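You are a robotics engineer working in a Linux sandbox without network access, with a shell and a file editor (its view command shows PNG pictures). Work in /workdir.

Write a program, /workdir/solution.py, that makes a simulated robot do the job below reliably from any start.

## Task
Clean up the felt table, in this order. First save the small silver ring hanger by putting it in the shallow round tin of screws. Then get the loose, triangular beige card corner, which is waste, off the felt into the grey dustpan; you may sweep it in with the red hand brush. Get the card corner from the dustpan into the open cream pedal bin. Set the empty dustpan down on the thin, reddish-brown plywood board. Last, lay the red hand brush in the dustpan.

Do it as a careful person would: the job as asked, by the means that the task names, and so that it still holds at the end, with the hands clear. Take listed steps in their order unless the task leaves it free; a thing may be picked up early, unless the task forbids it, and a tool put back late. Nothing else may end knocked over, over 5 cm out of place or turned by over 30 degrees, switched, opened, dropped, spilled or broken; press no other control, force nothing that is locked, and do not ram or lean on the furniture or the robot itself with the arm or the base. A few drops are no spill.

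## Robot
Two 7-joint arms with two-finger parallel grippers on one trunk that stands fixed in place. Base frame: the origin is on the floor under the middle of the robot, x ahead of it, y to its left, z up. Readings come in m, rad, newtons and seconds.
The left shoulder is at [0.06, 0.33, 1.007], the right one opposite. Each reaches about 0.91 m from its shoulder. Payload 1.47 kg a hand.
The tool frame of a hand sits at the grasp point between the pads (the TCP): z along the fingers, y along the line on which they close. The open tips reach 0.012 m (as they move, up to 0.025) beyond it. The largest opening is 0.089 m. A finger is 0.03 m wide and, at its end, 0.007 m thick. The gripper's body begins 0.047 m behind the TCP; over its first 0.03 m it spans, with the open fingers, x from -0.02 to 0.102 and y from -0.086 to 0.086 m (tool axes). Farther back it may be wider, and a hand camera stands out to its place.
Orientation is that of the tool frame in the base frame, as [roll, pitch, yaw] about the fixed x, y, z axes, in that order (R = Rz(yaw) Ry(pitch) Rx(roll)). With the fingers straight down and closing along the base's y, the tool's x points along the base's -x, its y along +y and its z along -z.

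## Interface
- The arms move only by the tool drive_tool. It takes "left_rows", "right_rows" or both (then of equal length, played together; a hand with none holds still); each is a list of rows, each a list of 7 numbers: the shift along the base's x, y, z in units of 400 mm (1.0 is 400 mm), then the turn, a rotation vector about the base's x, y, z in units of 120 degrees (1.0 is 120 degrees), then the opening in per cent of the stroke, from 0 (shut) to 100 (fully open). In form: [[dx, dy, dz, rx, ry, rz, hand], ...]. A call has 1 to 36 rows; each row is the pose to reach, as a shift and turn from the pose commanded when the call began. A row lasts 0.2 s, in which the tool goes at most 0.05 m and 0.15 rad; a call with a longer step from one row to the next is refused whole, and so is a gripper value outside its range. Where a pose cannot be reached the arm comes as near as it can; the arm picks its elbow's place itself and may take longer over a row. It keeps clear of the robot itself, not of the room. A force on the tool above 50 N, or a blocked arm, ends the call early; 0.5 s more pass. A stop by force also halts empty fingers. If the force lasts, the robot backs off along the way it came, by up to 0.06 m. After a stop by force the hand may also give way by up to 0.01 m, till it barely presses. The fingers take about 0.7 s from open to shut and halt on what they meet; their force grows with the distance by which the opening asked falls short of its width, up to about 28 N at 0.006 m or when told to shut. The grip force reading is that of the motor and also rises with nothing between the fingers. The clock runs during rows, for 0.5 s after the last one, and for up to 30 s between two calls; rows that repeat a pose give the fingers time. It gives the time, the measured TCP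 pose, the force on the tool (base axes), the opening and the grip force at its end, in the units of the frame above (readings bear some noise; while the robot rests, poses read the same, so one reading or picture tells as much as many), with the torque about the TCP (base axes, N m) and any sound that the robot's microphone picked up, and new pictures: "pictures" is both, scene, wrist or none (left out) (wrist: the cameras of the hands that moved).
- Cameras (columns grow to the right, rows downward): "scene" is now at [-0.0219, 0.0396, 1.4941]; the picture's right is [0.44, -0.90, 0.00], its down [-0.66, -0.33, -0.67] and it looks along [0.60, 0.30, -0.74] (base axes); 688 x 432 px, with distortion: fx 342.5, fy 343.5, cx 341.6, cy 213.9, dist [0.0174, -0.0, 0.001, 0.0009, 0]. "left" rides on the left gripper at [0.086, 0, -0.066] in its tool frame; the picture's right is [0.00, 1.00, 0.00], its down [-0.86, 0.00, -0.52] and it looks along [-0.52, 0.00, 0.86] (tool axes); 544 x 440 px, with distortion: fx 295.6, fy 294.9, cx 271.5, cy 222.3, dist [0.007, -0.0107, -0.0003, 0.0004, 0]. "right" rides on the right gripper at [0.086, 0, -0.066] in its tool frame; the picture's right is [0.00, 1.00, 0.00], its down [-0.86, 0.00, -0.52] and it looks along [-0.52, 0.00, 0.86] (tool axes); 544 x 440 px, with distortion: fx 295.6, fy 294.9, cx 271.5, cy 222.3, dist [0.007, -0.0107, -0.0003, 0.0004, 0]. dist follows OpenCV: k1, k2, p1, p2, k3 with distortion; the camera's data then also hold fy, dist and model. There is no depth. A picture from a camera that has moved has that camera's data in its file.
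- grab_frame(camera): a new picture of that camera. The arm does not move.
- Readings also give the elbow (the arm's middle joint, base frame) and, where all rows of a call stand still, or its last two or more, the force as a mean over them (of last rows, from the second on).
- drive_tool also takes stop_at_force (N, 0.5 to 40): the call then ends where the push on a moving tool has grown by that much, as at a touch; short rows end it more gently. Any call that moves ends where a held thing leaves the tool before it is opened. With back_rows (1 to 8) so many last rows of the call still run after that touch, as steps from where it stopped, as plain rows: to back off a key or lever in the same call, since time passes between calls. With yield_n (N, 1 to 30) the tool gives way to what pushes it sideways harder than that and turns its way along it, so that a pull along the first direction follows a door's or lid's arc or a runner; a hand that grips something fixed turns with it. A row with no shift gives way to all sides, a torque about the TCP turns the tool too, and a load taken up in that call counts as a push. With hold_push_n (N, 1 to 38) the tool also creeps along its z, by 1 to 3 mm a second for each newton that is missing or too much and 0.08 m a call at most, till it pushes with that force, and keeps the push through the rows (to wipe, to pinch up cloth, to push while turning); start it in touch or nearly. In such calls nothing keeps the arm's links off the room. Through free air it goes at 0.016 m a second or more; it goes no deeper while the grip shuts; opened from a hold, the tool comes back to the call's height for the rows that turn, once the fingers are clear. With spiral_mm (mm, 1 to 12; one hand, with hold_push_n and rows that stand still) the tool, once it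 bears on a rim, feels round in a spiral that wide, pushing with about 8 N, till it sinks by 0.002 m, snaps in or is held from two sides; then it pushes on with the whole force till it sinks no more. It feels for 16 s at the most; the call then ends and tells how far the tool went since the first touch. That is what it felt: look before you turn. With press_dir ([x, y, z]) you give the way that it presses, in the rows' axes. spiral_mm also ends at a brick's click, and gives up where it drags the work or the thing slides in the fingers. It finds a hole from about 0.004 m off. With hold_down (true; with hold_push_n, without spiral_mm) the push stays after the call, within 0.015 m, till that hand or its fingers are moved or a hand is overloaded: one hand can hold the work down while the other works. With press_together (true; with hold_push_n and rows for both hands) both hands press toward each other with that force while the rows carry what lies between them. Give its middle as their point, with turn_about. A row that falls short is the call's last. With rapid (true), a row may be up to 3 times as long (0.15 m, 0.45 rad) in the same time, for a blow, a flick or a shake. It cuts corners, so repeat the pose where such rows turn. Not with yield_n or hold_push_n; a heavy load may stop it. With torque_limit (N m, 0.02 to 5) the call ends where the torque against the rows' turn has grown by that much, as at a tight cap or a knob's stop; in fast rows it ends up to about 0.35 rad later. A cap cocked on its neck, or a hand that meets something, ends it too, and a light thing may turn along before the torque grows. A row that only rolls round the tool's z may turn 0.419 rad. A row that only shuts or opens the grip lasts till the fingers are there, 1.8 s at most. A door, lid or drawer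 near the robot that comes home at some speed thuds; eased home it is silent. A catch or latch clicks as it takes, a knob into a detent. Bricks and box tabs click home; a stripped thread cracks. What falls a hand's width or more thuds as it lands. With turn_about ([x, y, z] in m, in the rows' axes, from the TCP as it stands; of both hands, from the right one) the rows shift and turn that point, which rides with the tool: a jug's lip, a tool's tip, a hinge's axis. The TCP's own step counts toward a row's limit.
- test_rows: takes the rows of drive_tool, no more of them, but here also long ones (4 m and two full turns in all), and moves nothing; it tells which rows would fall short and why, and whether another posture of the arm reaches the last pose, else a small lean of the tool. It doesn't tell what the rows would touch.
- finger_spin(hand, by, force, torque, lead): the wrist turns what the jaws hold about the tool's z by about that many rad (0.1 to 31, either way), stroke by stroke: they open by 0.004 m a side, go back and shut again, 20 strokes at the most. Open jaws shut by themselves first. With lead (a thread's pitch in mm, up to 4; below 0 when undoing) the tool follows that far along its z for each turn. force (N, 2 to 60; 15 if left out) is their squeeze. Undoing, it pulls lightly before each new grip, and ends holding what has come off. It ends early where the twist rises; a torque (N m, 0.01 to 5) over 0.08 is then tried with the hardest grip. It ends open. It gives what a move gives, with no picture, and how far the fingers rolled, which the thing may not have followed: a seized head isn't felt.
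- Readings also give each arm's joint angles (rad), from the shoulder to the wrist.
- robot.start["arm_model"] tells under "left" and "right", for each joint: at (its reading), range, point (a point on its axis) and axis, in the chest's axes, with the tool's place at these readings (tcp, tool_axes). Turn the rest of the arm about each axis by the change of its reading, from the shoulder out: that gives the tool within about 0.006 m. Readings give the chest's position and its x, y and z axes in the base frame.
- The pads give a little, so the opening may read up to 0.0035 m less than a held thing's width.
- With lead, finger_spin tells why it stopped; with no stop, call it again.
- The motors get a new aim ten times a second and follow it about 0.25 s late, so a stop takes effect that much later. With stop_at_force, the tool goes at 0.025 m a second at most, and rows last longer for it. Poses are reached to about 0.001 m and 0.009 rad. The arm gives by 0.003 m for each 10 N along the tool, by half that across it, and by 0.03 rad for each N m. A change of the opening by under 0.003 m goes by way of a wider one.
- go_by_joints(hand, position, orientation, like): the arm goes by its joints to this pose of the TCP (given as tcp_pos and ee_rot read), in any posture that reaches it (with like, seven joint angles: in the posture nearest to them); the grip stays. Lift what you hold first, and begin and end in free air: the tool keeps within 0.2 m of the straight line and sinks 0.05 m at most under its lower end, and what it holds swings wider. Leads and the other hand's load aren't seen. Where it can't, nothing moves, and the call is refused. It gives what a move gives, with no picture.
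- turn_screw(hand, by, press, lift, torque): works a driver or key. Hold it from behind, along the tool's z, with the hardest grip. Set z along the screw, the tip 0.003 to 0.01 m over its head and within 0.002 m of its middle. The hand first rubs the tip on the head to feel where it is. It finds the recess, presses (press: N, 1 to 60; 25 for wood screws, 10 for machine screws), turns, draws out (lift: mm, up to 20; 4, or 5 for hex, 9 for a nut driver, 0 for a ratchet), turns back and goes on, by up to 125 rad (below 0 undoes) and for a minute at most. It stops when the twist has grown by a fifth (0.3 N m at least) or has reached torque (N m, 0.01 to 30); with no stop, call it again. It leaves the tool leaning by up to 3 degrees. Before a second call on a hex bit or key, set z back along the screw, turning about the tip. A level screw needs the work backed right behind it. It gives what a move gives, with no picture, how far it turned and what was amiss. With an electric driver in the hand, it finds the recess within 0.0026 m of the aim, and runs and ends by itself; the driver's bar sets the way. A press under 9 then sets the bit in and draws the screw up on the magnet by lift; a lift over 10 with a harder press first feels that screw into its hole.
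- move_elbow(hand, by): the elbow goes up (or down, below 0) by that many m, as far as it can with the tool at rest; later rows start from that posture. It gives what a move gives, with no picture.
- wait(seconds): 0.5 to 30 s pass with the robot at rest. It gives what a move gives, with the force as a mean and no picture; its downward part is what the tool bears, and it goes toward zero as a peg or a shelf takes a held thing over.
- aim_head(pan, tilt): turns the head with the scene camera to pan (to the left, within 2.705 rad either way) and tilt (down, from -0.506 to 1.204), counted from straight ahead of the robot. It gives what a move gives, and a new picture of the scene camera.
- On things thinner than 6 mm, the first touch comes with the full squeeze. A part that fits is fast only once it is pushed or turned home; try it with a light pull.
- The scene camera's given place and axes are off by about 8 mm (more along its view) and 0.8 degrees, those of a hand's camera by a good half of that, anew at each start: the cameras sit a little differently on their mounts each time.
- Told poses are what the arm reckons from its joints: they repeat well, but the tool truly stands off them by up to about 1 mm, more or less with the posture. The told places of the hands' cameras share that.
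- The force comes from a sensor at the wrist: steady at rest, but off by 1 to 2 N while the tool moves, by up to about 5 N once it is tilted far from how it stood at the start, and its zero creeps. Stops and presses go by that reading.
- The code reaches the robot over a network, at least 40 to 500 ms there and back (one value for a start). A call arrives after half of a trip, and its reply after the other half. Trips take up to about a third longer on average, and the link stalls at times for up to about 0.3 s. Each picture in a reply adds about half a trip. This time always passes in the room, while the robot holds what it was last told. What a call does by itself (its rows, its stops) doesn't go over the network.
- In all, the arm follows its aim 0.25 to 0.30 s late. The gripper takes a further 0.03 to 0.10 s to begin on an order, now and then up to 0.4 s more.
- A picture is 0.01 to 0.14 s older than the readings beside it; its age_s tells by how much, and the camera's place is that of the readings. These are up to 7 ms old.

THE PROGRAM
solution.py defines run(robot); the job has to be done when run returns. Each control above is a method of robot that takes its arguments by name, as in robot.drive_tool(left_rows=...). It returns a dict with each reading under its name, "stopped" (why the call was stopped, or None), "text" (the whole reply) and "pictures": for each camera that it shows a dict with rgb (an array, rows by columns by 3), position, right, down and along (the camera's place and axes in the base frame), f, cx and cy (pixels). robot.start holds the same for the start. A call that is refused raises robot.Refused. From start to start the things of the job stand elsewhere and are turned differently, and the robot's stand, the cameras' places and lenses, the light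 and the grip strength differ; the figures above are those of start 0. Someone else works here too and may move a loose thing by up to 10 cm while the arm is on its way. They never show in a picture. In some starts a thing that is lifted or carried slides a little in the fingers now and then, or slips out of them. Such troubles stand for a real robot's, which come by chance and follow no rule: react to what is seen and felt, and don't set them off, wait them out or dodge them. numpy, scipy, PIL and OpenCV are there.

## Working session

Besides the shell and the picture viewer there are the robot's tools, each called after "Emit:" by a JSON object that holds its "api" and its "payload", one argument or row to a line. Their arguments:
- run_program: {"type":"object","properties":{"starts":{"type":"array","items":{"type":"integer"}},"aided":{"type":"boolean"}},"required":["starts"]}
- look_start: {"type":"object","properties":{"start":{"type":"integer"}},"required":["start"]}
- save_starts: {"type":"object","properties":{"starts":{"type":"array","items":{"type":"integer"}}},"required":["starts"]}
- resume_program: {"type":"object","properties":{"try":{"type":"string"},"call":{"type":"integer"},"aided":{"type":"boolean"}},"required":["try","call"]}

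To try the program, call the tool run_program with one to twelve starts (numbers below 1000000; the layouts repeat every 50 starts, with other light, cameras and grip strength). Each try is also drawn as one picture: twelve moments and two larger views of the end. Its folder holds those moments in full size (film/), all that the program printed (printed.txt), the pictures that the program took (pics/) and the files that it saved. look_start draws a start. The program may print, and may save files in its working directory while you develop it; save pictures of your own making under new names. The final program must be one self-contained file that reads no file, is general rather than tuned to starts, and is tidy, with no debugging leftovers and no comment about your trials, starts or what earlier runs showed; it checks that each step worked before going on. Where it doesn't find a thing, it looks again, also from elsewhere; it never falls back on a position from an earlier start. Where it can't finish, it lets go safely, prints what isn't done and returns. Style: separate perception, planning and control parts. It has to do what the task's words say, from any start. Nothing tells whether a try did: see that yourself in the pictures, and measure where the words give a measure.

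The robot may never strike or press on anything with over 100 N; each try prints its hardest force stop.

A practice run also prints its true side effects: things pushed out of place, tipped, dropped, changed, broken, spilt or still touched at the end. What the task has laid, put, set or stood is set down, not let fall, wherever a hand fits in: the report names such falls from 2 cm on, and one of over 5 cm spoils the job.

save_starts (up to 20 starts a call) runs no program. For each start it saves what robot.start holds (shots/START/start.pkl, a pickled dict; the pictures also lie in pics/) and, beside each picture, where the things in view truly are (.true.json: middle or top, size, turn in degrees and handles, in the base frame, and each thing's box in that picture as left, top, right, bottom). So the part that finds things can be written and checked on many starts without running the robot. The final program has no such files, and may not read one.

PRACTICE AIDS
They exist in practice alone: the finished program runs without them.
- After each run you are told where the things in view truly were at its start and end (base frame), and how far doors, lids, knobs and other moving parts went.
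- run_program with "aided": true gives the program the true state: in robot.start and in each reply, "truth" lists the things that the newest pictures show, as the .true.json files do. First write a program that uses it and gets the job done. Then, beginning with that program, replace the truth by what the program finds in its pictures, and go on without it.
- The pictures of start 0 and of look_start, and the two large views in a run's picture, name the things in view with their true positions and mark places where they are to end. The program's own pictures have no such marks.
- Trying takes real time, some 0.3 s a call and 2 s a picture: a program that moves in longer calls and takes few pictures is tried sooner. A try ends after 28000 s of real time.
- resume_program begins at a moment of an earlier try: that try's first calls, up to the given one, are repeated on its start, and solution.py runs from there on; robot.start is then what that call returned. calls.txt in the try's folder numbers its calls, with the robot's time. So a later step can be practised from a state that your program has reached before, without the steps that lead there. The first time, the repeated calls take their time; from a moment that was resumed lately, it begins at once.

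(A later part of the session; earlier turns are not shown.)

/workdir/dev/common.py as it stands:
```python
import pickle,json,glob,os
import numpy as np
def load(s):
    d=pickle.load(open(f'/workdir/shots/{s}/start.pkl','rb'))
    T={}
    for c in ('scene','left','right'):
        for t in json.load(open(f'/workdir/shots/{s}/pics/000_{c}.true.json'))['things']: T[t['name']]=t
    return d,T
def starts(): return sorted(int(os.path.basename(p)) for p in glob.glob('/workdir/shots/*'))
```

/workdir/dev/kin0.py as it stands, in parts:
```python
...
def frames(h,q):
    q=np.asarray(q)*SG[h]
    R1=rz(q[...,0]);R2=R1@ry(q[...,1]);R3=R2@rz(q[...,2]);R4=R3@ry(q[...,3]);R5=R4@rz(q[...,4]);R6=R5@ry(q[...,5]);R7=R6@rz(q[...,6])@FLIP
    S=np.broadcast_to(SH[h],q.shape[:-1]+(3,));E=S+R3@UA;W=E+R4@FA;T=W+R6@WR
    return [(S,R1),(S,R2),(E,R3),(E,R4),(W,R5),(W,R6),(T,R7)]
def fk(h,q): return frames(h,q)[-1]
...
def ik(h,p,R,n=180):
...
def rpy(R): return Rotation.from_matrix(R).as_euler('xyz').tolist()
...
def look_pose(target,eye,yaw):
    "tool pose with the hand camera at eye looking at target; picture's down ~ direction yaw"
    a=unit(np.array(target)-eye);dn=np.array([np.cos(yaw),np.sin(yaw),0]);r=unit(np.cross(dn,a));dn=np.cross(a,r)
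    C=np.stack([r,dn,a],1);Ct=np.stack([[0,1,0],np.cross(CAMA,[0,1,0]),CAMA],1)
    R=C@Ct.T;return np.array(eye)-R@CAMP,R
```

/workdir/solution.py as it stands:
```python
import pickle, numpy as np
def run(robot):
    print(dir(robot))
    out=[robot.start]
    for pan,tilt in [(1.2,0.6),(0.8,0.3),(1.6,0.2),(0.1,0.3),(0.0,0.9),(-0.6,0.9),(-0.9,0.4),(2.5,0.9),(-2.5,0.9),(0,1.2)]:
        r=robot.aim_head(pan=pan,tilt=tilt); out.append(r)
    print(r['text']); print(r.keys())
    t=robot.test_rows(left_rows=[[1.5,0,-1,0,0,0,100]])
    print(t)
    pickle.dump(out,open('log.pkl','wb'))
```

```bash
cd /workdir; cat > dev/exp2.py <<'E'
import pickle
def run(robot):
    log=[];st={'r':robot.start}
    def go(h,p,R,tag):
        q=np.array(st['r'][h+'_joint angles']);Q=ik(h,p,R)
        if not len(Q): print(tag,'no ik');return False
        F=frames(h,Q);cost=np.abs(Q-q).sum(1)*0.2-5*F[2][0][:,2]
        g=Q[cost.argmin()]
        try: r=robot.go_by_joints(hand=h,position=list(p),orientation=rpy(R),like=g.tolist())
        except robot.Refused as e: print(tag,'refused',e);return False
        st['r']=r
        print(tag,r['time'],r['stopped'],'dq',np.round(np.array(r[h+'_joint angles'])-g,3),'dp',np.round(r[h+'_tcp_pos']-p,4))
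        return True
    def look(h,t,dist,elev,az,tag,yaw=None):
        t=np.array(t);e=t-dist*np.array([np.cos(elev)*np.cos(az),np.cos(elev)*np.sin(az),-np.sin(elev)])
        p,R=look_pose(t,e,az+np.pi if yaw is None else yaw)
        if go(h,p,R,tag):
            r=robot.grab_frame(camera=h);r['tag']=tag;log.append(r)
    tin=[0.467,0.003,0.807];card=[0.43,-0.116,0.813];pan=[0.37,0.27,0.83];hg=[0.489,0.38,0.807];br=[0.822,0.647,0.84]
    for az,el,yw in [(0.5,1.5,0),(0.5,0.9,0.5),(1.2,0.9,1.2),(-0.3,0.9,-0.3)]:
        look('right',card,0.2,el,az,'card',yw)
    look('right',tin,0.2,1.5,0.5,'tin',0.5)
    look('right',tin,0.2,0.9,0.5,'tin',0.5)
    r=robot.aim_head(pan=-0.5,tilt=0.8);r['tag']='scene';log.append(r)
    go('right',np.array([0.33,-0.33,1.2]),np.diag([-1.,1,-1]),'home')
    look('left',pan,0.4,1.55,0,'pan',0)
    look('left',pan,0.35,0.9,0,'pan',0)
    look('left',pan,0.35,0.9,0.7,'pan',0.7)
    look('left',hg,0.2,1.5,0,'hg',0)
    look('left',hg,0.2,1.0,0,'hg',0)
    look('left',hg,0.2,1.0,0.8,'hg',0.8)
    look('left',br,0.35,1.0,0.8,'br',0.8)
    look('left',br,0.3,1.0,1.3,'br',1.3)
    r=robot.aim_head(pan=0.6,tilt=0.7);r['tag']='scene';log.append(r)
    pickle.dump(log,open('log.pkl','wb'))
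E
cat dev/kin0.py dev/exp2.py > solution.py
```

```text
(no output)
```

Emit:
{"api": "run_program", "payload": {
  "starts": [1],
  "aided": true
}}

```text
start 1: the program ran to its end; ended at 46 s after 27 calls; force stops 0; side effects: none; picture: runs/004_start1/film.png
truly, at the start (base frame, m): picture hanger middle [0.489, 0.38, 0.807], turned 0.0 degrees; screw tin middle [0.467, 0.003, 0.807], turned -64.0 degrees; card corner middle [0.43, -0.116, 0.813], turned -42.0 degrees; dustpan middle [0.37, 0.288, 0.832], turned -90.0 degrees; pedal bin middle [0.332, 0.667, 0.972], turned -108.0 degrees; plywood backing board middle [0.7, 0.35, 0.802], turned -90.0 degrees; hand brush middle [0.822, 0.647, 0.839], turned -7.0 degrees
truly, at the end (base frame, m): picture hanger middle [0.489, 0.38, 0.807], turned 0.0 degrees; screw tin middle [0.467, 0.003, 0.807], turned -64.0 degrees; card corner middle [0.43, -0.116, 0.813], turned -42.0 degrees; dustpan middle [0.37, 0.288, 0.832], turned -90.0 degrees; pedal bin middle [0.332, 0.667, 0.972], turned -108.0 degrees; plywood backing board middle [0.7, 0.35, 0.802], turned -90.0 degrees; wood screw middle [0.466, 0.016, 0.806], turned 127.0 degrees; wood screw middle [0.455, 0.014, 0.806], turned -24.0 degrees; cardboard strip middle [0.67, 0.057, 0.801], turned -90.0 degrees; wood screw middle [0.459, -0.007, 0.806], turned 50.0 degrees; pedal bin lid middle [0.472, 0.62, 1.274], turned to 94.0 degrees (shut 0.0, open 94.0)
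truly, parts that move: stapler handle turns from 0 (shut) to 8 (open) degrees: -0 at the start, -0 to -0 on the way, -0 at the end; pedal bin lid turns from 0 (shut) to 94 (open) degrees: 94 at the start, 94 to 94 on the way, 94 at the end
card 2.1 None dq [ 0.017  0.005 -0.021 -0.001  0.007  0.002 -0.004] dp [-0.0001  0.0001 -0.0006]
card 4.4 None dq [-0.001 -0.001  0.002  0.001 -0.003 -0.     0.007] dp [-0.0001  0.0003  0.0001]
card 11.8 None dq [ 0.042 -0.005 -0.04   0.001 -0.015 -0.002  0.01 ] dp [-0.0001  0.0007  0.0002]
card 18.1 None dq [ 0.029 -0.003 -0.027  0.001 -0.007  0.001  0.005] dp [ 0.0001 -0.0003  0.0005]
tin 21.1 None dq [ 0.011 -0.005 -0.018  0.009  0.009 -0.007 -0.007] dp [ 0.     -0.0001 -0.0002]
tin 23.8 None dq [ 0.037 -0.001 -0.035  0.003  0.001 -0.002  0.002] dp [-0.0008 -0.0001 -0.0003]
home 28.5 None dq [ 0.002 -0.003 -0.001  0.001 -0.003 -0.003 -0.002] dp [-0.0001 -0.0005  0.0005]
pan 30.4 None dq [ 0.083  0.001 -0.084 -0.     0.001  0.001 -0.005] dp [ 0.0006  0.0003 -0.0003]
pan 33.1 None dq [ 0.029  0.002 -0.013  0.001 -0.019 -0.003  0.026] dp [ 0.0004  0.0003 -0.0001]
pan 35.5 None dq [-0.007 -0.003  0.007  0.001  0.002 -0.003 -0.007] dp [ 0.0001 -0.0005  0.0002]
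hg 38.4 None dq [ 0.006 -0.    -0.009 -0.004  0.003  0.001 -0.002] dp [0.0006 0.0004 0.0005]
hg 41.3 None dq [ 0.074  0.046 -0.062 -0.005 -0.061  0.02   0.052] dp [-0.0008 -0.0001 -0.0003]
hg 43.5 None dq [-0.01  -0.005  0.008 -0.002  0.009  0.    -0.006] dp [-0.0002  0.0003  0.0005]
br no ik
br no ik
```

```bash
cd /workdir; cat > dev/mont.py <<'E'
import sys,glob
from PIL import Image,ImageDraw
def mont(files,out,cols=3,scale=1.0,labels=None):
    ims=[Image.open(f).convert('RGB') if isinstance(f,str) else Image.fromarray(f) for f in files]
    w=int(max(i.width for i in ims)*scale);h=int(max(i.height for i in ims)*scale)
    W=Image.new('RGB',(w*cols,h*((len(ims)+cols-1)//cols)))
    for k,i in enumerate(ims):
        i=i.resize((int(i.width*scale),int(i.height*scale)),Image.LANCZOS if scale<1 else Image.BICUBIC)
        l=labels[k] if labels else (files[k].split('/')[-1] if isinstance(files[k],str) else str(k))
        ImageDraw.Draw(i).text((3,3),str(l),fill=(255,255,0))
        W.paste(i,(w*(k%cols),h*(k//cols)))
    W.save(out)
if __name__=='__main__':
    mont(sys.argv[4:],sys.argv[1],int(sys.argv[2]),float(sys.argv[3]))
E
ls runs/004_start1/pics/*.png; python3 dev/mont.py view/a.png 3 1 $(ls runs/004_start1/pics/*right.png | tail -6); python3 dev/mont.py view/b.png 3 1 $(ls runs/004_start1/pics/*left.png | tail -6)
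```

```text
runs/004_start1/pics/000_left.png
runs/004_start1/pics/000_right.png
runs/004_start1/pics/000_scene.png
runs/004_start1/pics/002_right.png
runs/004_start1/pics/004_right.png
runs/004_start1/pics/007_right.png
runs/004_start1/pics/010_right.png
runs/004_start1/pics/012_right.png
runs/004_start1/pics/015_right.png
runs/004_start1/pics/016_scene.png
runs/004_start1/pics/019_left.png
runs/004_start1/pics/022_left.png
runs/004_start1/pics/024_left.png
runs/004_start1/pics/027_left.png
runs/004_start1/pics/029_left.png
runs/004_start1/pics/032_left.png
runs/004_start1/pics/033_scene.png
```

View /workdir/view/a.png

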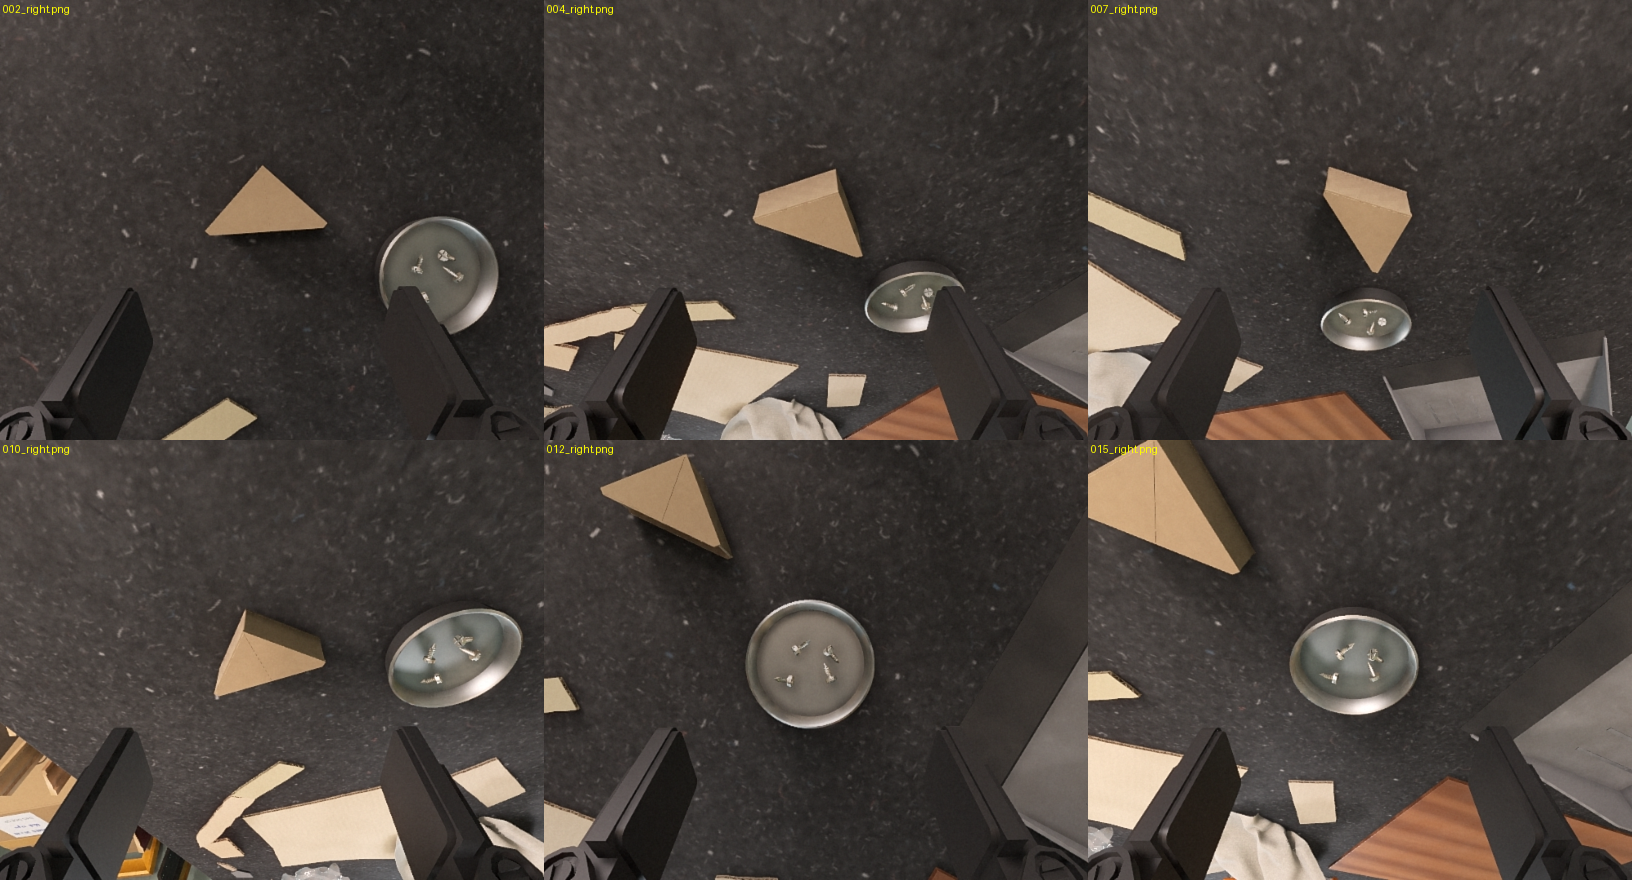

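View /workdir/view/b.png

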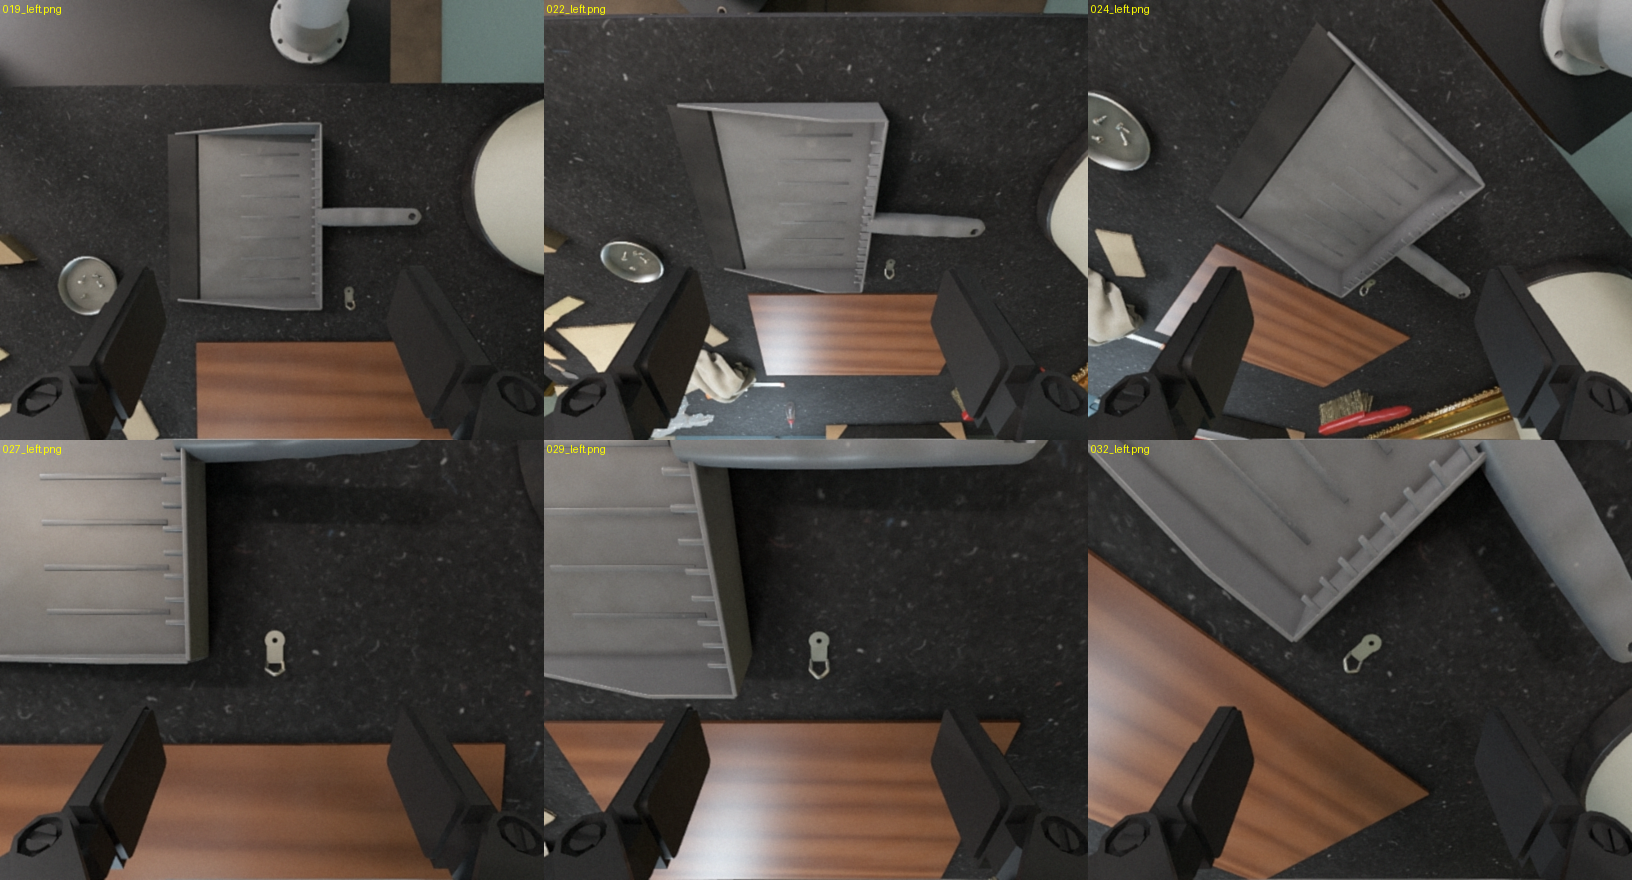

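```bash
cd /workdir; python3 - <<'E'
from PIL import Image
P='runs/004_start1/pics/'
W=Image.new('RGB',(1500,500))
for i,f in enumerate(['027_left','029_left','032_left']):
    W.paste(Image.open(P+f+'.png').crop((235,175,315,255)).resize((500,500),Image.BICUBIC),(500*i,0))
W.save('view/a.png')
Image.open(P+'019_left.png').crop((150,100,450,330)).resize((1500,1150),Image.BICUBIC).save('view/b.png')
E
python3 dev/mont.py view/c.png 2 1 runs/004_start1/pics/016_scene.png runs/004_start1/pics/033_scene.png; cat runs/004_start1/calls.txt
```

```text
1 2.1 s go_by_joints
2 2.4 s grab_frame
3 4.4 s go_by_joints
4 4.6 s grab_frame
5 11.8 s go_by_joints
6 12.0 s grab_frame
7 18.1 s go_by_joints
8 18.3 s grab_frame
9 21.1 s go_by_joints
10 21.3 s grab_frame
11 23.8 s go_by_joints
12 24.0 s grab_frame
13 26.1 s aim_head
14 28.5 s go_by_joints
15 30.4 s go_by_joints
16 30.6 s grab_frame
17 33.1 s go_by_joints
18 33.3 s grab_frame
19 35.5 s go_by_joints
20 35.7 s grab_frame
21 38.4 s go_by_joints
22 38.6 s grab_frame
23 41.3 s go_by_joints
24 41.5 s grab_frame
25 43.5 s go_by_joints
26 43.8 s grab_frame
27 45.9 s aim_head
```

View /workdir/view/a.png

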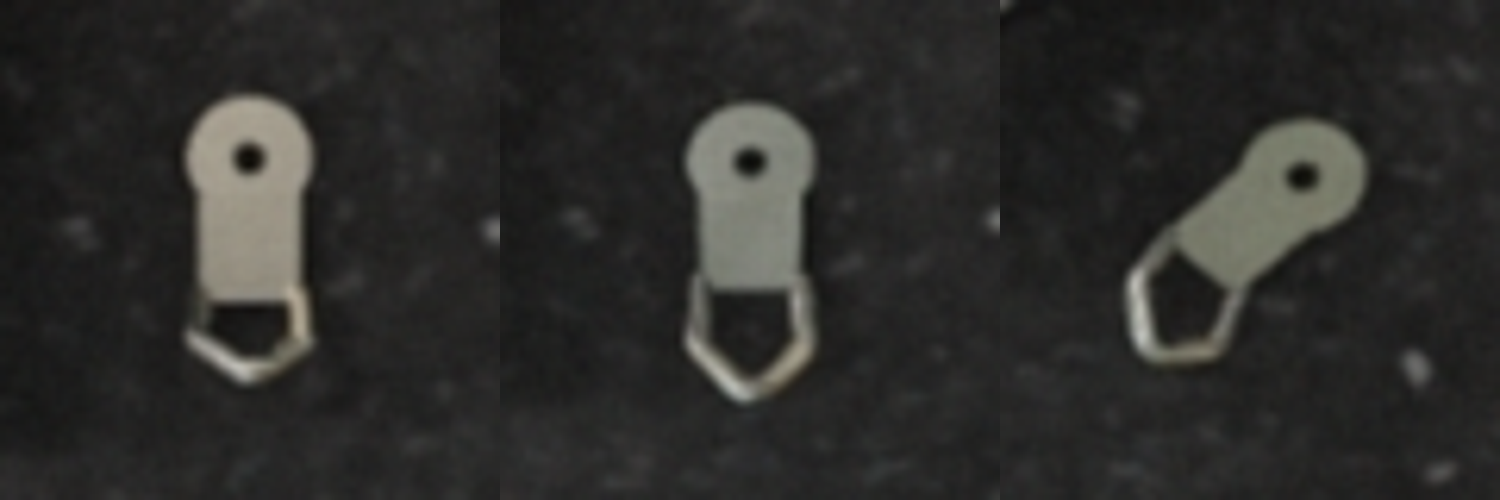

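View /workdir/view/c.png

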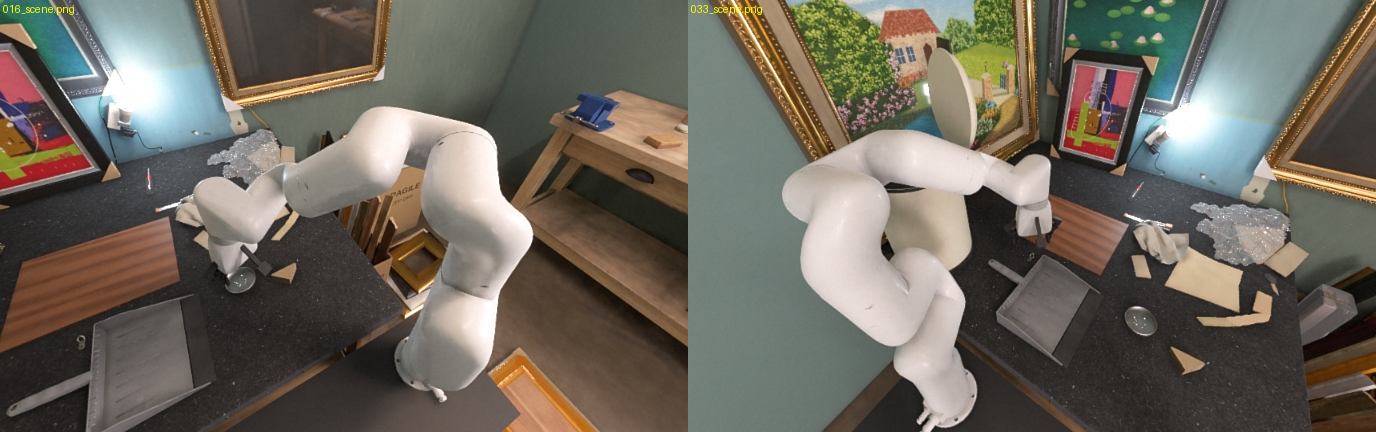

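```bash
cd /workdir; cat > dev/exp3.py <<'E'
import pickle
def run(robot):
    log=[];st={'r':robot.start}
    def goq(h,g):
        p,R=fk(h,g)
        try: r=robot.go_by_joints(hand=h,position=list(p),orientation=rpy(R),like=g.tolist())
        except robot.Refused as e: print('refused',str(e)[:150]);return False
        st['r']=r
        if r['stopped']: print(r['stopped'])
        return True
    def go(h,p,R):
        q=np.array(st['r'][h+'_joint angles']);Q=ik(h,p,R)
        F=frames(h,Q);cost=np.abs(Q-q).sum(1)*0.2-5*F[2][0][:,2]
        return goq(h,Q[cost.argmin()])
    def goline(h,g):
        q=np.array(st['r'][h+'_joint angles']);n=int(np.ceil(np.abs(g-q).max()/0.9))
        for k in range(1,n+1):
            if not goq(h,q+(g-q)*k/n): return False
        return True
    def free(Q):
        F=frames('left',Q);P=np.stack([F[2][0],F[4][0],F[6][0]],1)
        return ((P[...,1]<0.85)&(P[...,1]>0.25)&(P[...,2]>1.0)&((P[...,0]<0.05)|(P[...,2]>1.55)|(P[...,1]<0.45))&(P[...,0]<0.3)).all()
    goline('left',np.array([0.9,-0.4,0,1.0,0,1.0,-2.]))
    goline('left',np.array([-2.2,0.0,0,0.9,0,1.0,0.]))
    # right camera upside down, looking at the left arm
    best=None
    t=np.array([-0.1,0.55,1.28]);e=np.array([0.38,0.05,1.32])
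    for yaw in np.arange(0,6.28,0.3):
        p,R=look_pose(t,e,yaw);Q=ik('right',p,R)
        if len(Q) and (best is None or R[2,2]<best[1][2,2]): best=(p,R)
    go('right',*best)
    robot.aim_head(pan=1.75,tilt=0.45)
    rng=np.random.default_rng(0);n=0
    while n<60:
        q=np.array(st['r']['left_joint angles'])
        g=np.clip(q+rng.normal(size=7)*[0.8,0.6,1.3,0.8,1.3,1,1.3],[-3,-1.2,-2.9,0.2,-2.9,-1.3,-2.9],[3,1.3,2.9,2.3,2.9,2.4,2.9])
        if not free(q+np.linspace(0.1,1,20)[:,None]*(g-q)): continue
        F=frames('left',g)
        if F[4][0][2]>1.5 or F[4][0][0]<-0.4: continue
        n+=1
        if not goline('left',g): continue
        a=robot.grab_frame(camera='scene');b=robot.grab_frame(camera='right')
        log.append((st['r']['left_joint angles'],a['pictures']['scene'],b['pictures']['right']))
    pickle.dump(log,open('log.pkl','wb'))
E
cat dev/kin0.py dev/exp3.py > solution.py
```

```text
(no output)
```

Emit:
{"api": "run_program", "payload": {
  "starts": [18],
  "aided": true
}}

```text
start 18: the simulator could not run this start; take another
```

```bash
cd /workdir; ls runs; ls runs/* | tail -20; cat runs/*start18/printed.txt runs/*start18/calls.txt | tail
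```

```text
003_start1
004_start1
005_start18
film
film.png
log.pkl
pics
printed.txt
solution.py

runs/004_start1:
calls.txt
film
film.png
log.pkl
pics
printed.txt
solution.py

runs/005_start18:
pics
printed.txt
solution.py
refused it found no way there; nothing movedcat: 'runs/*start18/calls.txt': No such file or directory
```

```bash
cd /workdir; cat > dev/watchdog.py <<'E'

import threading as _th, os as _os, sys as _sys
_inner_run = run
def run(robot):
    def _die():
        print('WATCHDOG: too long'); _sys.stdout.flush(); _os._exit(3)
    _t = _th.Timer(WATCHDOG_S, _die); _t.daemon = True; _t.start()
    try:
        _inner_run(robot)
    finally:
        _t.cancel()
E
python3 - <<'E'
import sys; sys.path.insert(0,'/workdir/dev')
from common import *; from kin0 import *
np.set_printoptions(precision=3,suppress=True)
d,T=load(18);q=np.array(d['left_joint angles'])
g1=np.array([0.9,-0.4,0,1.0,0,1.0,-2.]);g2=np.array([-2.2,0.0,0,0.9,0,1.0,0.])
for a,b in((q,g1),(g1,g2)):
    n=int(np.ceil(np.abs(b-a).max()/0.9))
    for k in range(n+1):
        F=frames('left',a+(b-a)*k/n);print(F[2][0],F[4][0],F[6][0])
E
```

```text
[-0.014  0.429  1.278] [0.119 0.319 1.583] [0.176 0.268 1.336]
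[0.002 0.406 1.289] [0.108 0.298 1.606] [0.265 0.134 1.482]
[0.019 0.381 1.297] [0.1   0.28  1.624] [0.254 0.085 1.693]
[0.019 0.381 1.297] [0.1   0.28  1.624] [0.254 0.085 1.693]
[0.024 0.335 1.302] [0.176 0.315 1.618] [0.428 0.284 1.668]
[0.055 0.326 1.305] [0.195 0.433 1.608] [0.399 0.588 1.639]
[0.063 0.353 1.304] [0.092 0.55  1.593] [0.13  0.805 1.605]
[0.029 0.372 1.3  ] [-0.1    0.55   1.574] [-0.252  0.759  1.566]
```

```bash
cd /workdir; cat > dev/mk.sh <<'E'
#!/bin/bash
# usage: mk.sh seconds file...
s=$1; shift
( cat "$@"; echo; echo "WATCHDOG_S = $s"; cat /workdir/dev/watchdog.py ) > /workdir/solution.py
python3 -m py_compile /workdir/solution.py
E
chmod +x dev/mk.sh; cat > dev/exp4.py <<'E'
import time
def run(robot):
    st={'r':robot.start}
    q=np.array(robot.start['left_joint angles'])
    g1=np.array([0.9,-0.4,0,1.0,0,1.0,-2.]);g2=np.array([-2.2,0.0,0,0.9,0,1.0,0.])
    for a,b in((q,g1),(g1,g2)):
        n=int(np.ceil(np.abs(b-a).max()/0.9))
        for k in range(1,n+1):
            g=a+(b-a)*k/n;p,R=fk('left',g);t=time.time()
            try:
                r=robot.go_by_joints(hand='left',position=list(p),orientation=rpy(R),like=g.tolist())
                print(np.round(p,2),r['time'],r['stopped'],np.round(r['left_joint angles']-g,2),round(time.time()-t,1),flush=True)
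            except robot.Refused as e: print(np.round(p,2),'refused',e,round(time.time()-t,1),flush=True)
    t=time.time();A=np.random.rand(300,300)
    for i in range(2000): A@A
    print('matmul',time.time()-t,flush=True)
    t=time.time()
    while time.time()-t<90: np.sin(np.arange(100))
    print('watchdog did not fire')
E
dev/mk.sh 60 dev/kin0.py dev/exp4.py; python3 -c "
import numpy as np,time
t=time.time();A=np.random.rand(300,300)
for i in range(2000): A@A
print(time.time()-t)"
```

```text
2.7932450771331787
```

Emit:
{"api": "run_program", "payload": {
  "starts": [18],
  "aided": true
}}

```text
start 18: the program did not end by itself; ended at 14 s after 6 calls; force stops 0; side effects: none; picture: runs/006_start18/film.png
truly, at the start (base frame, m): picture hanger middle [0.489, 0.48, 0.807], turned 0.0 degrees; screw tin middle [0.537, 0.093, 0.807], turned -169.0 degrees; card corner middle [0.228, 0.114, 0.813], turned -175.0 degrees; dustpan middle [0.37, 0.388, 0.832], turned -90.0 degrees; pedal bin middle [0.324, 0.745, 0.972], turned 82.0 degrees; plywood backing board middle [0.7, 0.45, 0.802], turned -90.0 degrees
truly, at the end (base frame, m): picture hanger middle [0.489, 0.48, 0.807], turned 0.0 degrees; screw tin middle [0.537, 0.093, 0.807], turned -169.0 degrees; card corner middle [0.228, 0.114, 0.813], turned -175.0 degrees; dustpan middle [0.37, 0.388, 0.832], turned -90.0 degrees; pedal bin middle [0.324, 0.745, 0.972], turned 82.0 degrees; plywood backing board middle [0.7, 0.45, 0.802], turned -90.0 degrees; hand brush middle [0.872, 0.75, 0.839], turned -153.0 degrees
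truly, parts that move: pedal bin lid turns from 0 (shut) to 94 (open) degrees: 94 at the start, 94 to 94 on the way, 94 at the end
[0.26 0.13 1.48] 1.8 None [-0.03  0.    0.01 -0.    0.02  0.   -0.01] 1.7
[0.25 0.09 1.69] 3.8 None [-0.05  0.    0.02 -0.01  0.04  0.01 -0.02] 1.9
[0.43 0.28 1.67] 6.0 None [ 0.02 -0.   -0.01  0.01 -0.01 -0.01  0.  ] 2.2
[0.4  0.59 1.64] 8.8 None [ 0.03 -0.   -0.02  0.   -0.01  0.    0.  ] 3.6
[0.13 0.8  1.6 ] 10.9 None [ 0.07  0.   -0.06 -0.   -0.01  0.    0.01] 1.6
[-0.25  0.76  1.57] 13.8 None [ 0.54 -0.01 -0.53  0.01 -0.01 -0.01  0.01] 2.0
matmul 2.046945333480835
WATCHDOG: too long
```

```bash
cd /workdir; cat > dev/gen3.py <<'E'
import sys; sys.path.insert(0,'/workdir/dev')
from kin0 import *
def free(Q):
    F=frames('left',Q);P=np.stack([F[2][0],F[4][0],F[6][0]],1)
    return ((P[...,1]<0.88)&(P[...,1]>0.25)&(P[...,2]>1.0)&((P[...,0]<0.03)|(P[...,2]>1.55)|(P[...,1]<0.45))&(P[...,0]<0.3)).all()
rng=np.random.default_rng(0);q=np.array([-2.2,0.0,0,0.9,0,1.0,0.]);G=[]
for it in range(40000):
    g=np.clip(q+rng.uniform(-1,1,size=7)*[0.8,0.6,1.2,0.8,1.3,1,1.5],[-3,-1.2,-2.9,0.2,-2.9,-1.3,-2.9],[3,1.3,2.9,2.1,2.9,2.2,2.9])
    if not free(q+np.linspace(0.0,1,10)[:,None]*(g-q)): continue
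    F=frames('left',g)
    if (F[4][0][2]>1.5 and len(G)>2) or F[4][0][0]<-0.4 or abs(g[1])<0.15: continue
    G.append(np.round(g,2).tolist());q=g
    if len(G)==44: break
print('POSES=',G)
E
timeout 100 python3 dev/gen3.py > dev/poses3.py; python3 -c "
exec(open('/workdir/dev/poses3.py').read());print(len(POSES));import numpy as np;print(np.min(POSES,0),np.max(POSES,0))"
cat > dev/exp3.py <<'E'
import pickle
def run(robot):
    log=[];st={'r':robot.start}
    def goq(h,g):
        g=np.array(g);p,R=fk(h,g)
        try: r=robot.go_by_joints(hand=h,position=list(p),orientation=rpy(R),like=g.tolist())
        except robot.Refused as e: print('refused',h,np.round(p,2),str(e)[:150],flush=True);return False
        st['r']=r
        if r['stopped']: print(r['stopped'])
        return True
    def go(h,p,R):
        q=np.array(st['r'][h+'_joint angles']);Q=ik(h,p,R)
        F=frames(h,Q);cost=np.abs(Q-q).sum(1)*0.2-5*F[2][0][:,2]
        return goq(h,Q[cost.argmin()])
    goq('left',[0.9,-0.4,0,1.0,0,1.0,-2.]);goq('left',[-0.65,-0.2,0,0.95,0,1.0,-1.]);goq('left',[-2.2,0.0,0,0.9,0,1.0,0.])
    best=None
    t=np.array([-0.1,0.55,1.28]);e=np.array([0.38,0.05,1.32])
    for yaw in np.arange(0,6.28,0.3):
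        p,R=look_pose(t,e,yaw);Q=ik('right',p,R)
        if len(Q) and (best is None or R[2,2]<best[1][2,2]): best=(p,R)
    go('right',*best)
    robot.aim_head(pan=1.75,tilt=0.45)
    for g in POSES:
        if not goq('left',g): continue
        a=robot.grab_frame(camera='scene');b=robot.grab_frame(camera='right')
        log.append((st['r']['left_joint angles'],a['pictures']['scene'],b['pictures']['right']))
        pickle.dump(log,open('log.pkl','wb'))
E
dev/mk.sh 500 dev/kin0.py dev/poses3.py dev/exp3.py
```

```text
44
[-3.   -1.11 -2.9   0.54 -2.9  -0.65 -1.86] [0.33 1.05 1.52 2.1  0.91 2.2  2.9 ]
```

Emit:
{"api": "run_program", "payload": {
  "starts": [18],
  "aided": true
}}

```text
start 18: the program ran to its end; ended at 173 s after 129 calls; force stops 0; side effects: none; picture: runs/007_start18/film.png
truly, at the start (base frame, m): picture hanger middle [0.489, 0.48, 0.807], turned 0.0 degrees; screw tin middle [0.537, 0.093, 0.807], turned -169.0 degrees; card corner middle [0.228, 0.114, 0.813], turned -175.0 degrees; dustpan middle [0.37, 0.388, 0.832], turned -90.0 degrees; pedal bin middle [0.324, 0.745, 0.972], turned 82.0 degrees; plywood backing board middle [0.7, 0.45, 0.802], turned -90.0 degrees
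truly, at the end (base frame, m): picture hanger middle [0.489, 0.48, 0.807], turned 0.0 degrees; screw tin middle [0.537, 0.093, 0.807], turned -169.0 degrees; card corner middle [0.228, 0.114, 0.813], turned -175.0 degrees; dustpan middle [0.37, 0.388, 0.832], turned -90.0 degrees; pedal bin middle [0.324, 0.745, 0.972], turned 82.0 degrees; plywood backing board middle [0.7, 0.45, 0.802], turned -90.0 degrees; pedal bin lid middle [0.178, 0.767, 1.274], turned to 94.0 degrees (shut 0.0, open 94.0)
truly, parts that move: pedal bin lid turns from 0 (shut) to 94 (open) degrees: 94 at the start, 94 to 94 on the way, 94 at the end
refused left [-0.29  0.63  1.4 ] it found no way there; nothing moved
refused left [-0.49  0.51  1.55] it found no way there; nothing moved
refused left [-0.48  0.76  1.2 ] it found no way there; nothing moved
refused left [-0.46  0.54  1.32] it found no way there; nothing moved
```

```bash
cd /workdir; python3 - <<'E'
import sys; sys.path.insert(0,'/workdir/dev')
from mont import *; import pickle
L=pickle.load(open('runs/007_start18/log.pkl','rb'));print(len(L))
ims=[]
for k in (3,10,17,24,30,37): ims+= [L[k][1]['rgb'],L[k][2]['rgb']]
mont(ims,'view/a.png',4,0.6)
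exec(open('/workdir/dev/poses3.py').read())
import numpy as np
from kin0 import *
j=0
for g in POSES:
    d=np.array(L[j][0])-g if j<len(L) else None
    ok=d is not None and np.linalg.norm(fk('left',np.array(L[j][0]))[0]-fk('left',np.array(g))[0])<0.01
    print(g,np.round(d,2) if ok else 'REFUSED')
    j+=ok
E
```

```text
40
[-2.8, 0.2, 0.35, 1.08, -0.3, 1.99, 1.44] [ 0.01 -0.   -0.01  0.    0.01  0.   -0.  ]
[-2.5, 0.39, 0.81, 0.91, -1.25, 2.2, 1.52] [ 0.07 -0.02 -0.14 -0.    0.06 -0.03 -0.01]
[-2.35, 0.19, 0.55, 1.53, -1.96, 2.2, 0.27] REFUSED
[-2.43, 0.55, -0.1, 0.81, -2.21, 1.6, -0.96] REFUSED
[-2.57, 0.83, 0.41, 1.51, -2.9, 2.06, 0.33] REFUSED
[-2.51, 0.76, 1.44, 0.77, -2.3, 2.2, -1.09] [ 0.02 -0.05 -0.15 -0.01  0.15 -0.05  0.04]
[-3.0, 0.57, 1.27, 1.52, -2.13, 1.72, -1.86] [ 0.12 -0.12 -0.24 -0.02  0.15 -0.11  0.04]
[-2.38, 0.24, 0.37, 1.18, -1.91, 1.83, -0.94] [-0.06  0.    0.08  0.01 -0.02  0.01 -0.  ]
[-3.0, 0.57, 1.52, 1.32, -2.38, 1.2, -0.42] [ 0.02 -0.07 -0.1  -0.01  0.07 -0.04  0.04]
[-3.0, 0.44, 0.47, 1.68, -2.9, 0.99, 0.7] [ 0.09 -0.02 -0.11 -0.    0.01 -0.01  0.04]
[-3.0, 0.45, 1.17, 1.03, -2.7, 0.39, 1.63] [ 0.02 -0.02 -0.05 -0.01 -0.   -0.01  0.04]
[-2.57, 0.53, 0.19, 0.86, -2.9, 0.34, 1.41] [ 0.02  0.   -0.04 -0.01  0.01 -0.01  0.02]
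[-2.11, 0.6, -0.48, 0.95, -2.9, 0.76, 2.06] [ 0.02  0.   -0.03  0.01  0.01 -0.    0.01]
[-1.88, 0.73, -1.5, 0.54, -2.71, 0.55, 2.9] [-0.01 -0.01  0.04 -0.   -0.03  0.   -0.02]
[-2.04, 0.41, -0.9, 0.77, -2.12, -0.28, 2.46] [ 0.   -0.02  0.02  0.04  0.06  0.02 -0.09]
[-1.53, 0.28, -0.98, 1.29, -1.65, 0.39, 2.9] [ 0.    0.   -0.01 -0.    0.01 -0.01 -0.01]
[-1.27, -0.22, -0.78, 1.67, -0.88, 0.57, 1.79] [ 0.01 -0.01 -0.01  0.    0.   -0.   -0.  ]
[-1.32, 0.17, -1.57, 2.1, 0.13, -0.28, 0.32] [-0.    0.02 -0.03  0.   -0.15 -0.01  0.15]
[-0.75, 0.35, -2.11, 2.1, -0.04, 0.69, 0.11] [-0.03  0.02  0.02  0.    0.04  0.   -0.03]
[-1.23, 0.42, -1.88, 2.1, -0.12, 1.35, 0.18] [-0.   -0.01  0.   -0.   -0.    0.    0.01]
[-0.45, -0.16, -2.19, 1.83, -0.37, 2.08, -0.01] [-0.04 -0.01  0.05 -0.   -0.    0.    0.01]
[-0.24, -0.16, -2.9, 2.1, 0.62, 2.18, 0.61] [-0.09 -0.    0.1   0.   -0.   -0.01  0.01]
[-0.39, 0.31, -2.04, 2.1, 0.31, 2.2, 1.24] [-0.04  0.03  0.03 -0.    0.01  0.01 -0.02]
[0.16, 0.32, -2.9, 2.02, -0.24, 2.2, 2.3] [-0.11  0.01  0.09  0.    0.01 -0.01 -0.03]
[-0.35, 0.29, -2.7, 2.1, 0.91, 2.2, 2.9] [-0.06  0.01  0.05 -0.01  0.    0.01 -0.01]
[-0.02, 0.34, -2.85, 2.1, -0.36, 1.52, 2.28] [-0.1   0.01  0.08 -0.    0.03 -0.01 -0.03]
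[0.27, 0.59, -2.41, 2.1, -1.45, 0.74, 2.9] [-0.06  0.03  0.02  0.    0.04 -0.04 -0.01]
[0.04, 0.67, -2.4, 2.1, -2.55, 1.28, 1.77] [-0.04  0.02  0.02 -0.    0.01 -0.01  0.02]
[0.33, 0.55, -2.42, 2.1, -2.88, 0.37, 2.9] [ 0.05 -0.02 -0.04  0.    0.02  0.01 -0.05]
[-0.36, 0.96, -2.62, 1.93, -2.9, -0.41, 2.9] [ 0.92 -0.03 -0.42  0.43  1.49  0.94 -1.92]
[-0.25, 0.99, -2.35, 2.1, -2.89, -0.65, 2.17] [-0.04  0.03 -0.02  0.01  0.1  -0.01 -0.1 ]
[-0.23, 0.98, -2.9, 2.1, -2.9, 0.04, 1.47] [ 0.04 -0.01 -0.03  0.    0.08  0.   -0.11]
[-0.28, 1.05, -2.9, 2.1, -2.41, 0.42, 2.28] [ 0.07 -0.01 -0.02  0.01  0.02  0.04 -0.07]
[-0.44, 0.59, -2.14, 1.85, -1.91, 1.39, 2.89] [-0.01  0.01 -0.    0.    0.01 -0.02  0.01]
[-1.22, 0.19, -2.04, 2.03, -2.9, 1.67, 2.9] [ 0. -0.  0.  0. -0.  0.  0.]
[-1.56, 0.22, -1.07, 2.1, -2.9, 2.2, 2.43] [ 0.01  0.   -0.01  0.    0.   -0.    0.  ]
[-0.9, -0.2, -1.64, 2.1, -2.25, 1.3, 1.73] [-0.01  0.    0.    0.   -0.   -0.01  0.01]
[-0.53, -0.49, -1.66, 2.1, -1.74, 1.96, 1.87] [ 0.01  0.04 -0.02  0.    0.02 -0.03  0.  ]
[-0.2, -0.84, -0.64, 1.82, -1.52, 1.16, 2.9] [-0.05  0.03  0.   -0.    0.04 -0.04 -0.01]
[-0.25, -1.0, -1.27, 1.17, -2.69, 0.61, 1.65] [ 0.7   0.64 -1.76 -0.23  0.24 -0.48  1.08]
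[-0.35, -1.11, -1.05, 1.47, -1.64, 0.79, 2.87] [-0.22  0.47 -0.37  0.04  0.69 -0.45 -0.16]
[-0.1, -0.55, -2.1, 1.89, -2.34, 1.51, 1.4] [-0.   -0.01  0.01 -0.   -0.    0.01 -0.01]
[0.03, -0.91, -0.97, 1.56, -1.76, 1.89, 2.67] [-0.38  0.44 -0.18  0.01  0.5  -0.46 -0.02]
[0.15, -0.56, -2.0, 1.27, -2.07, 2.2, 2.9] REFUSED
```

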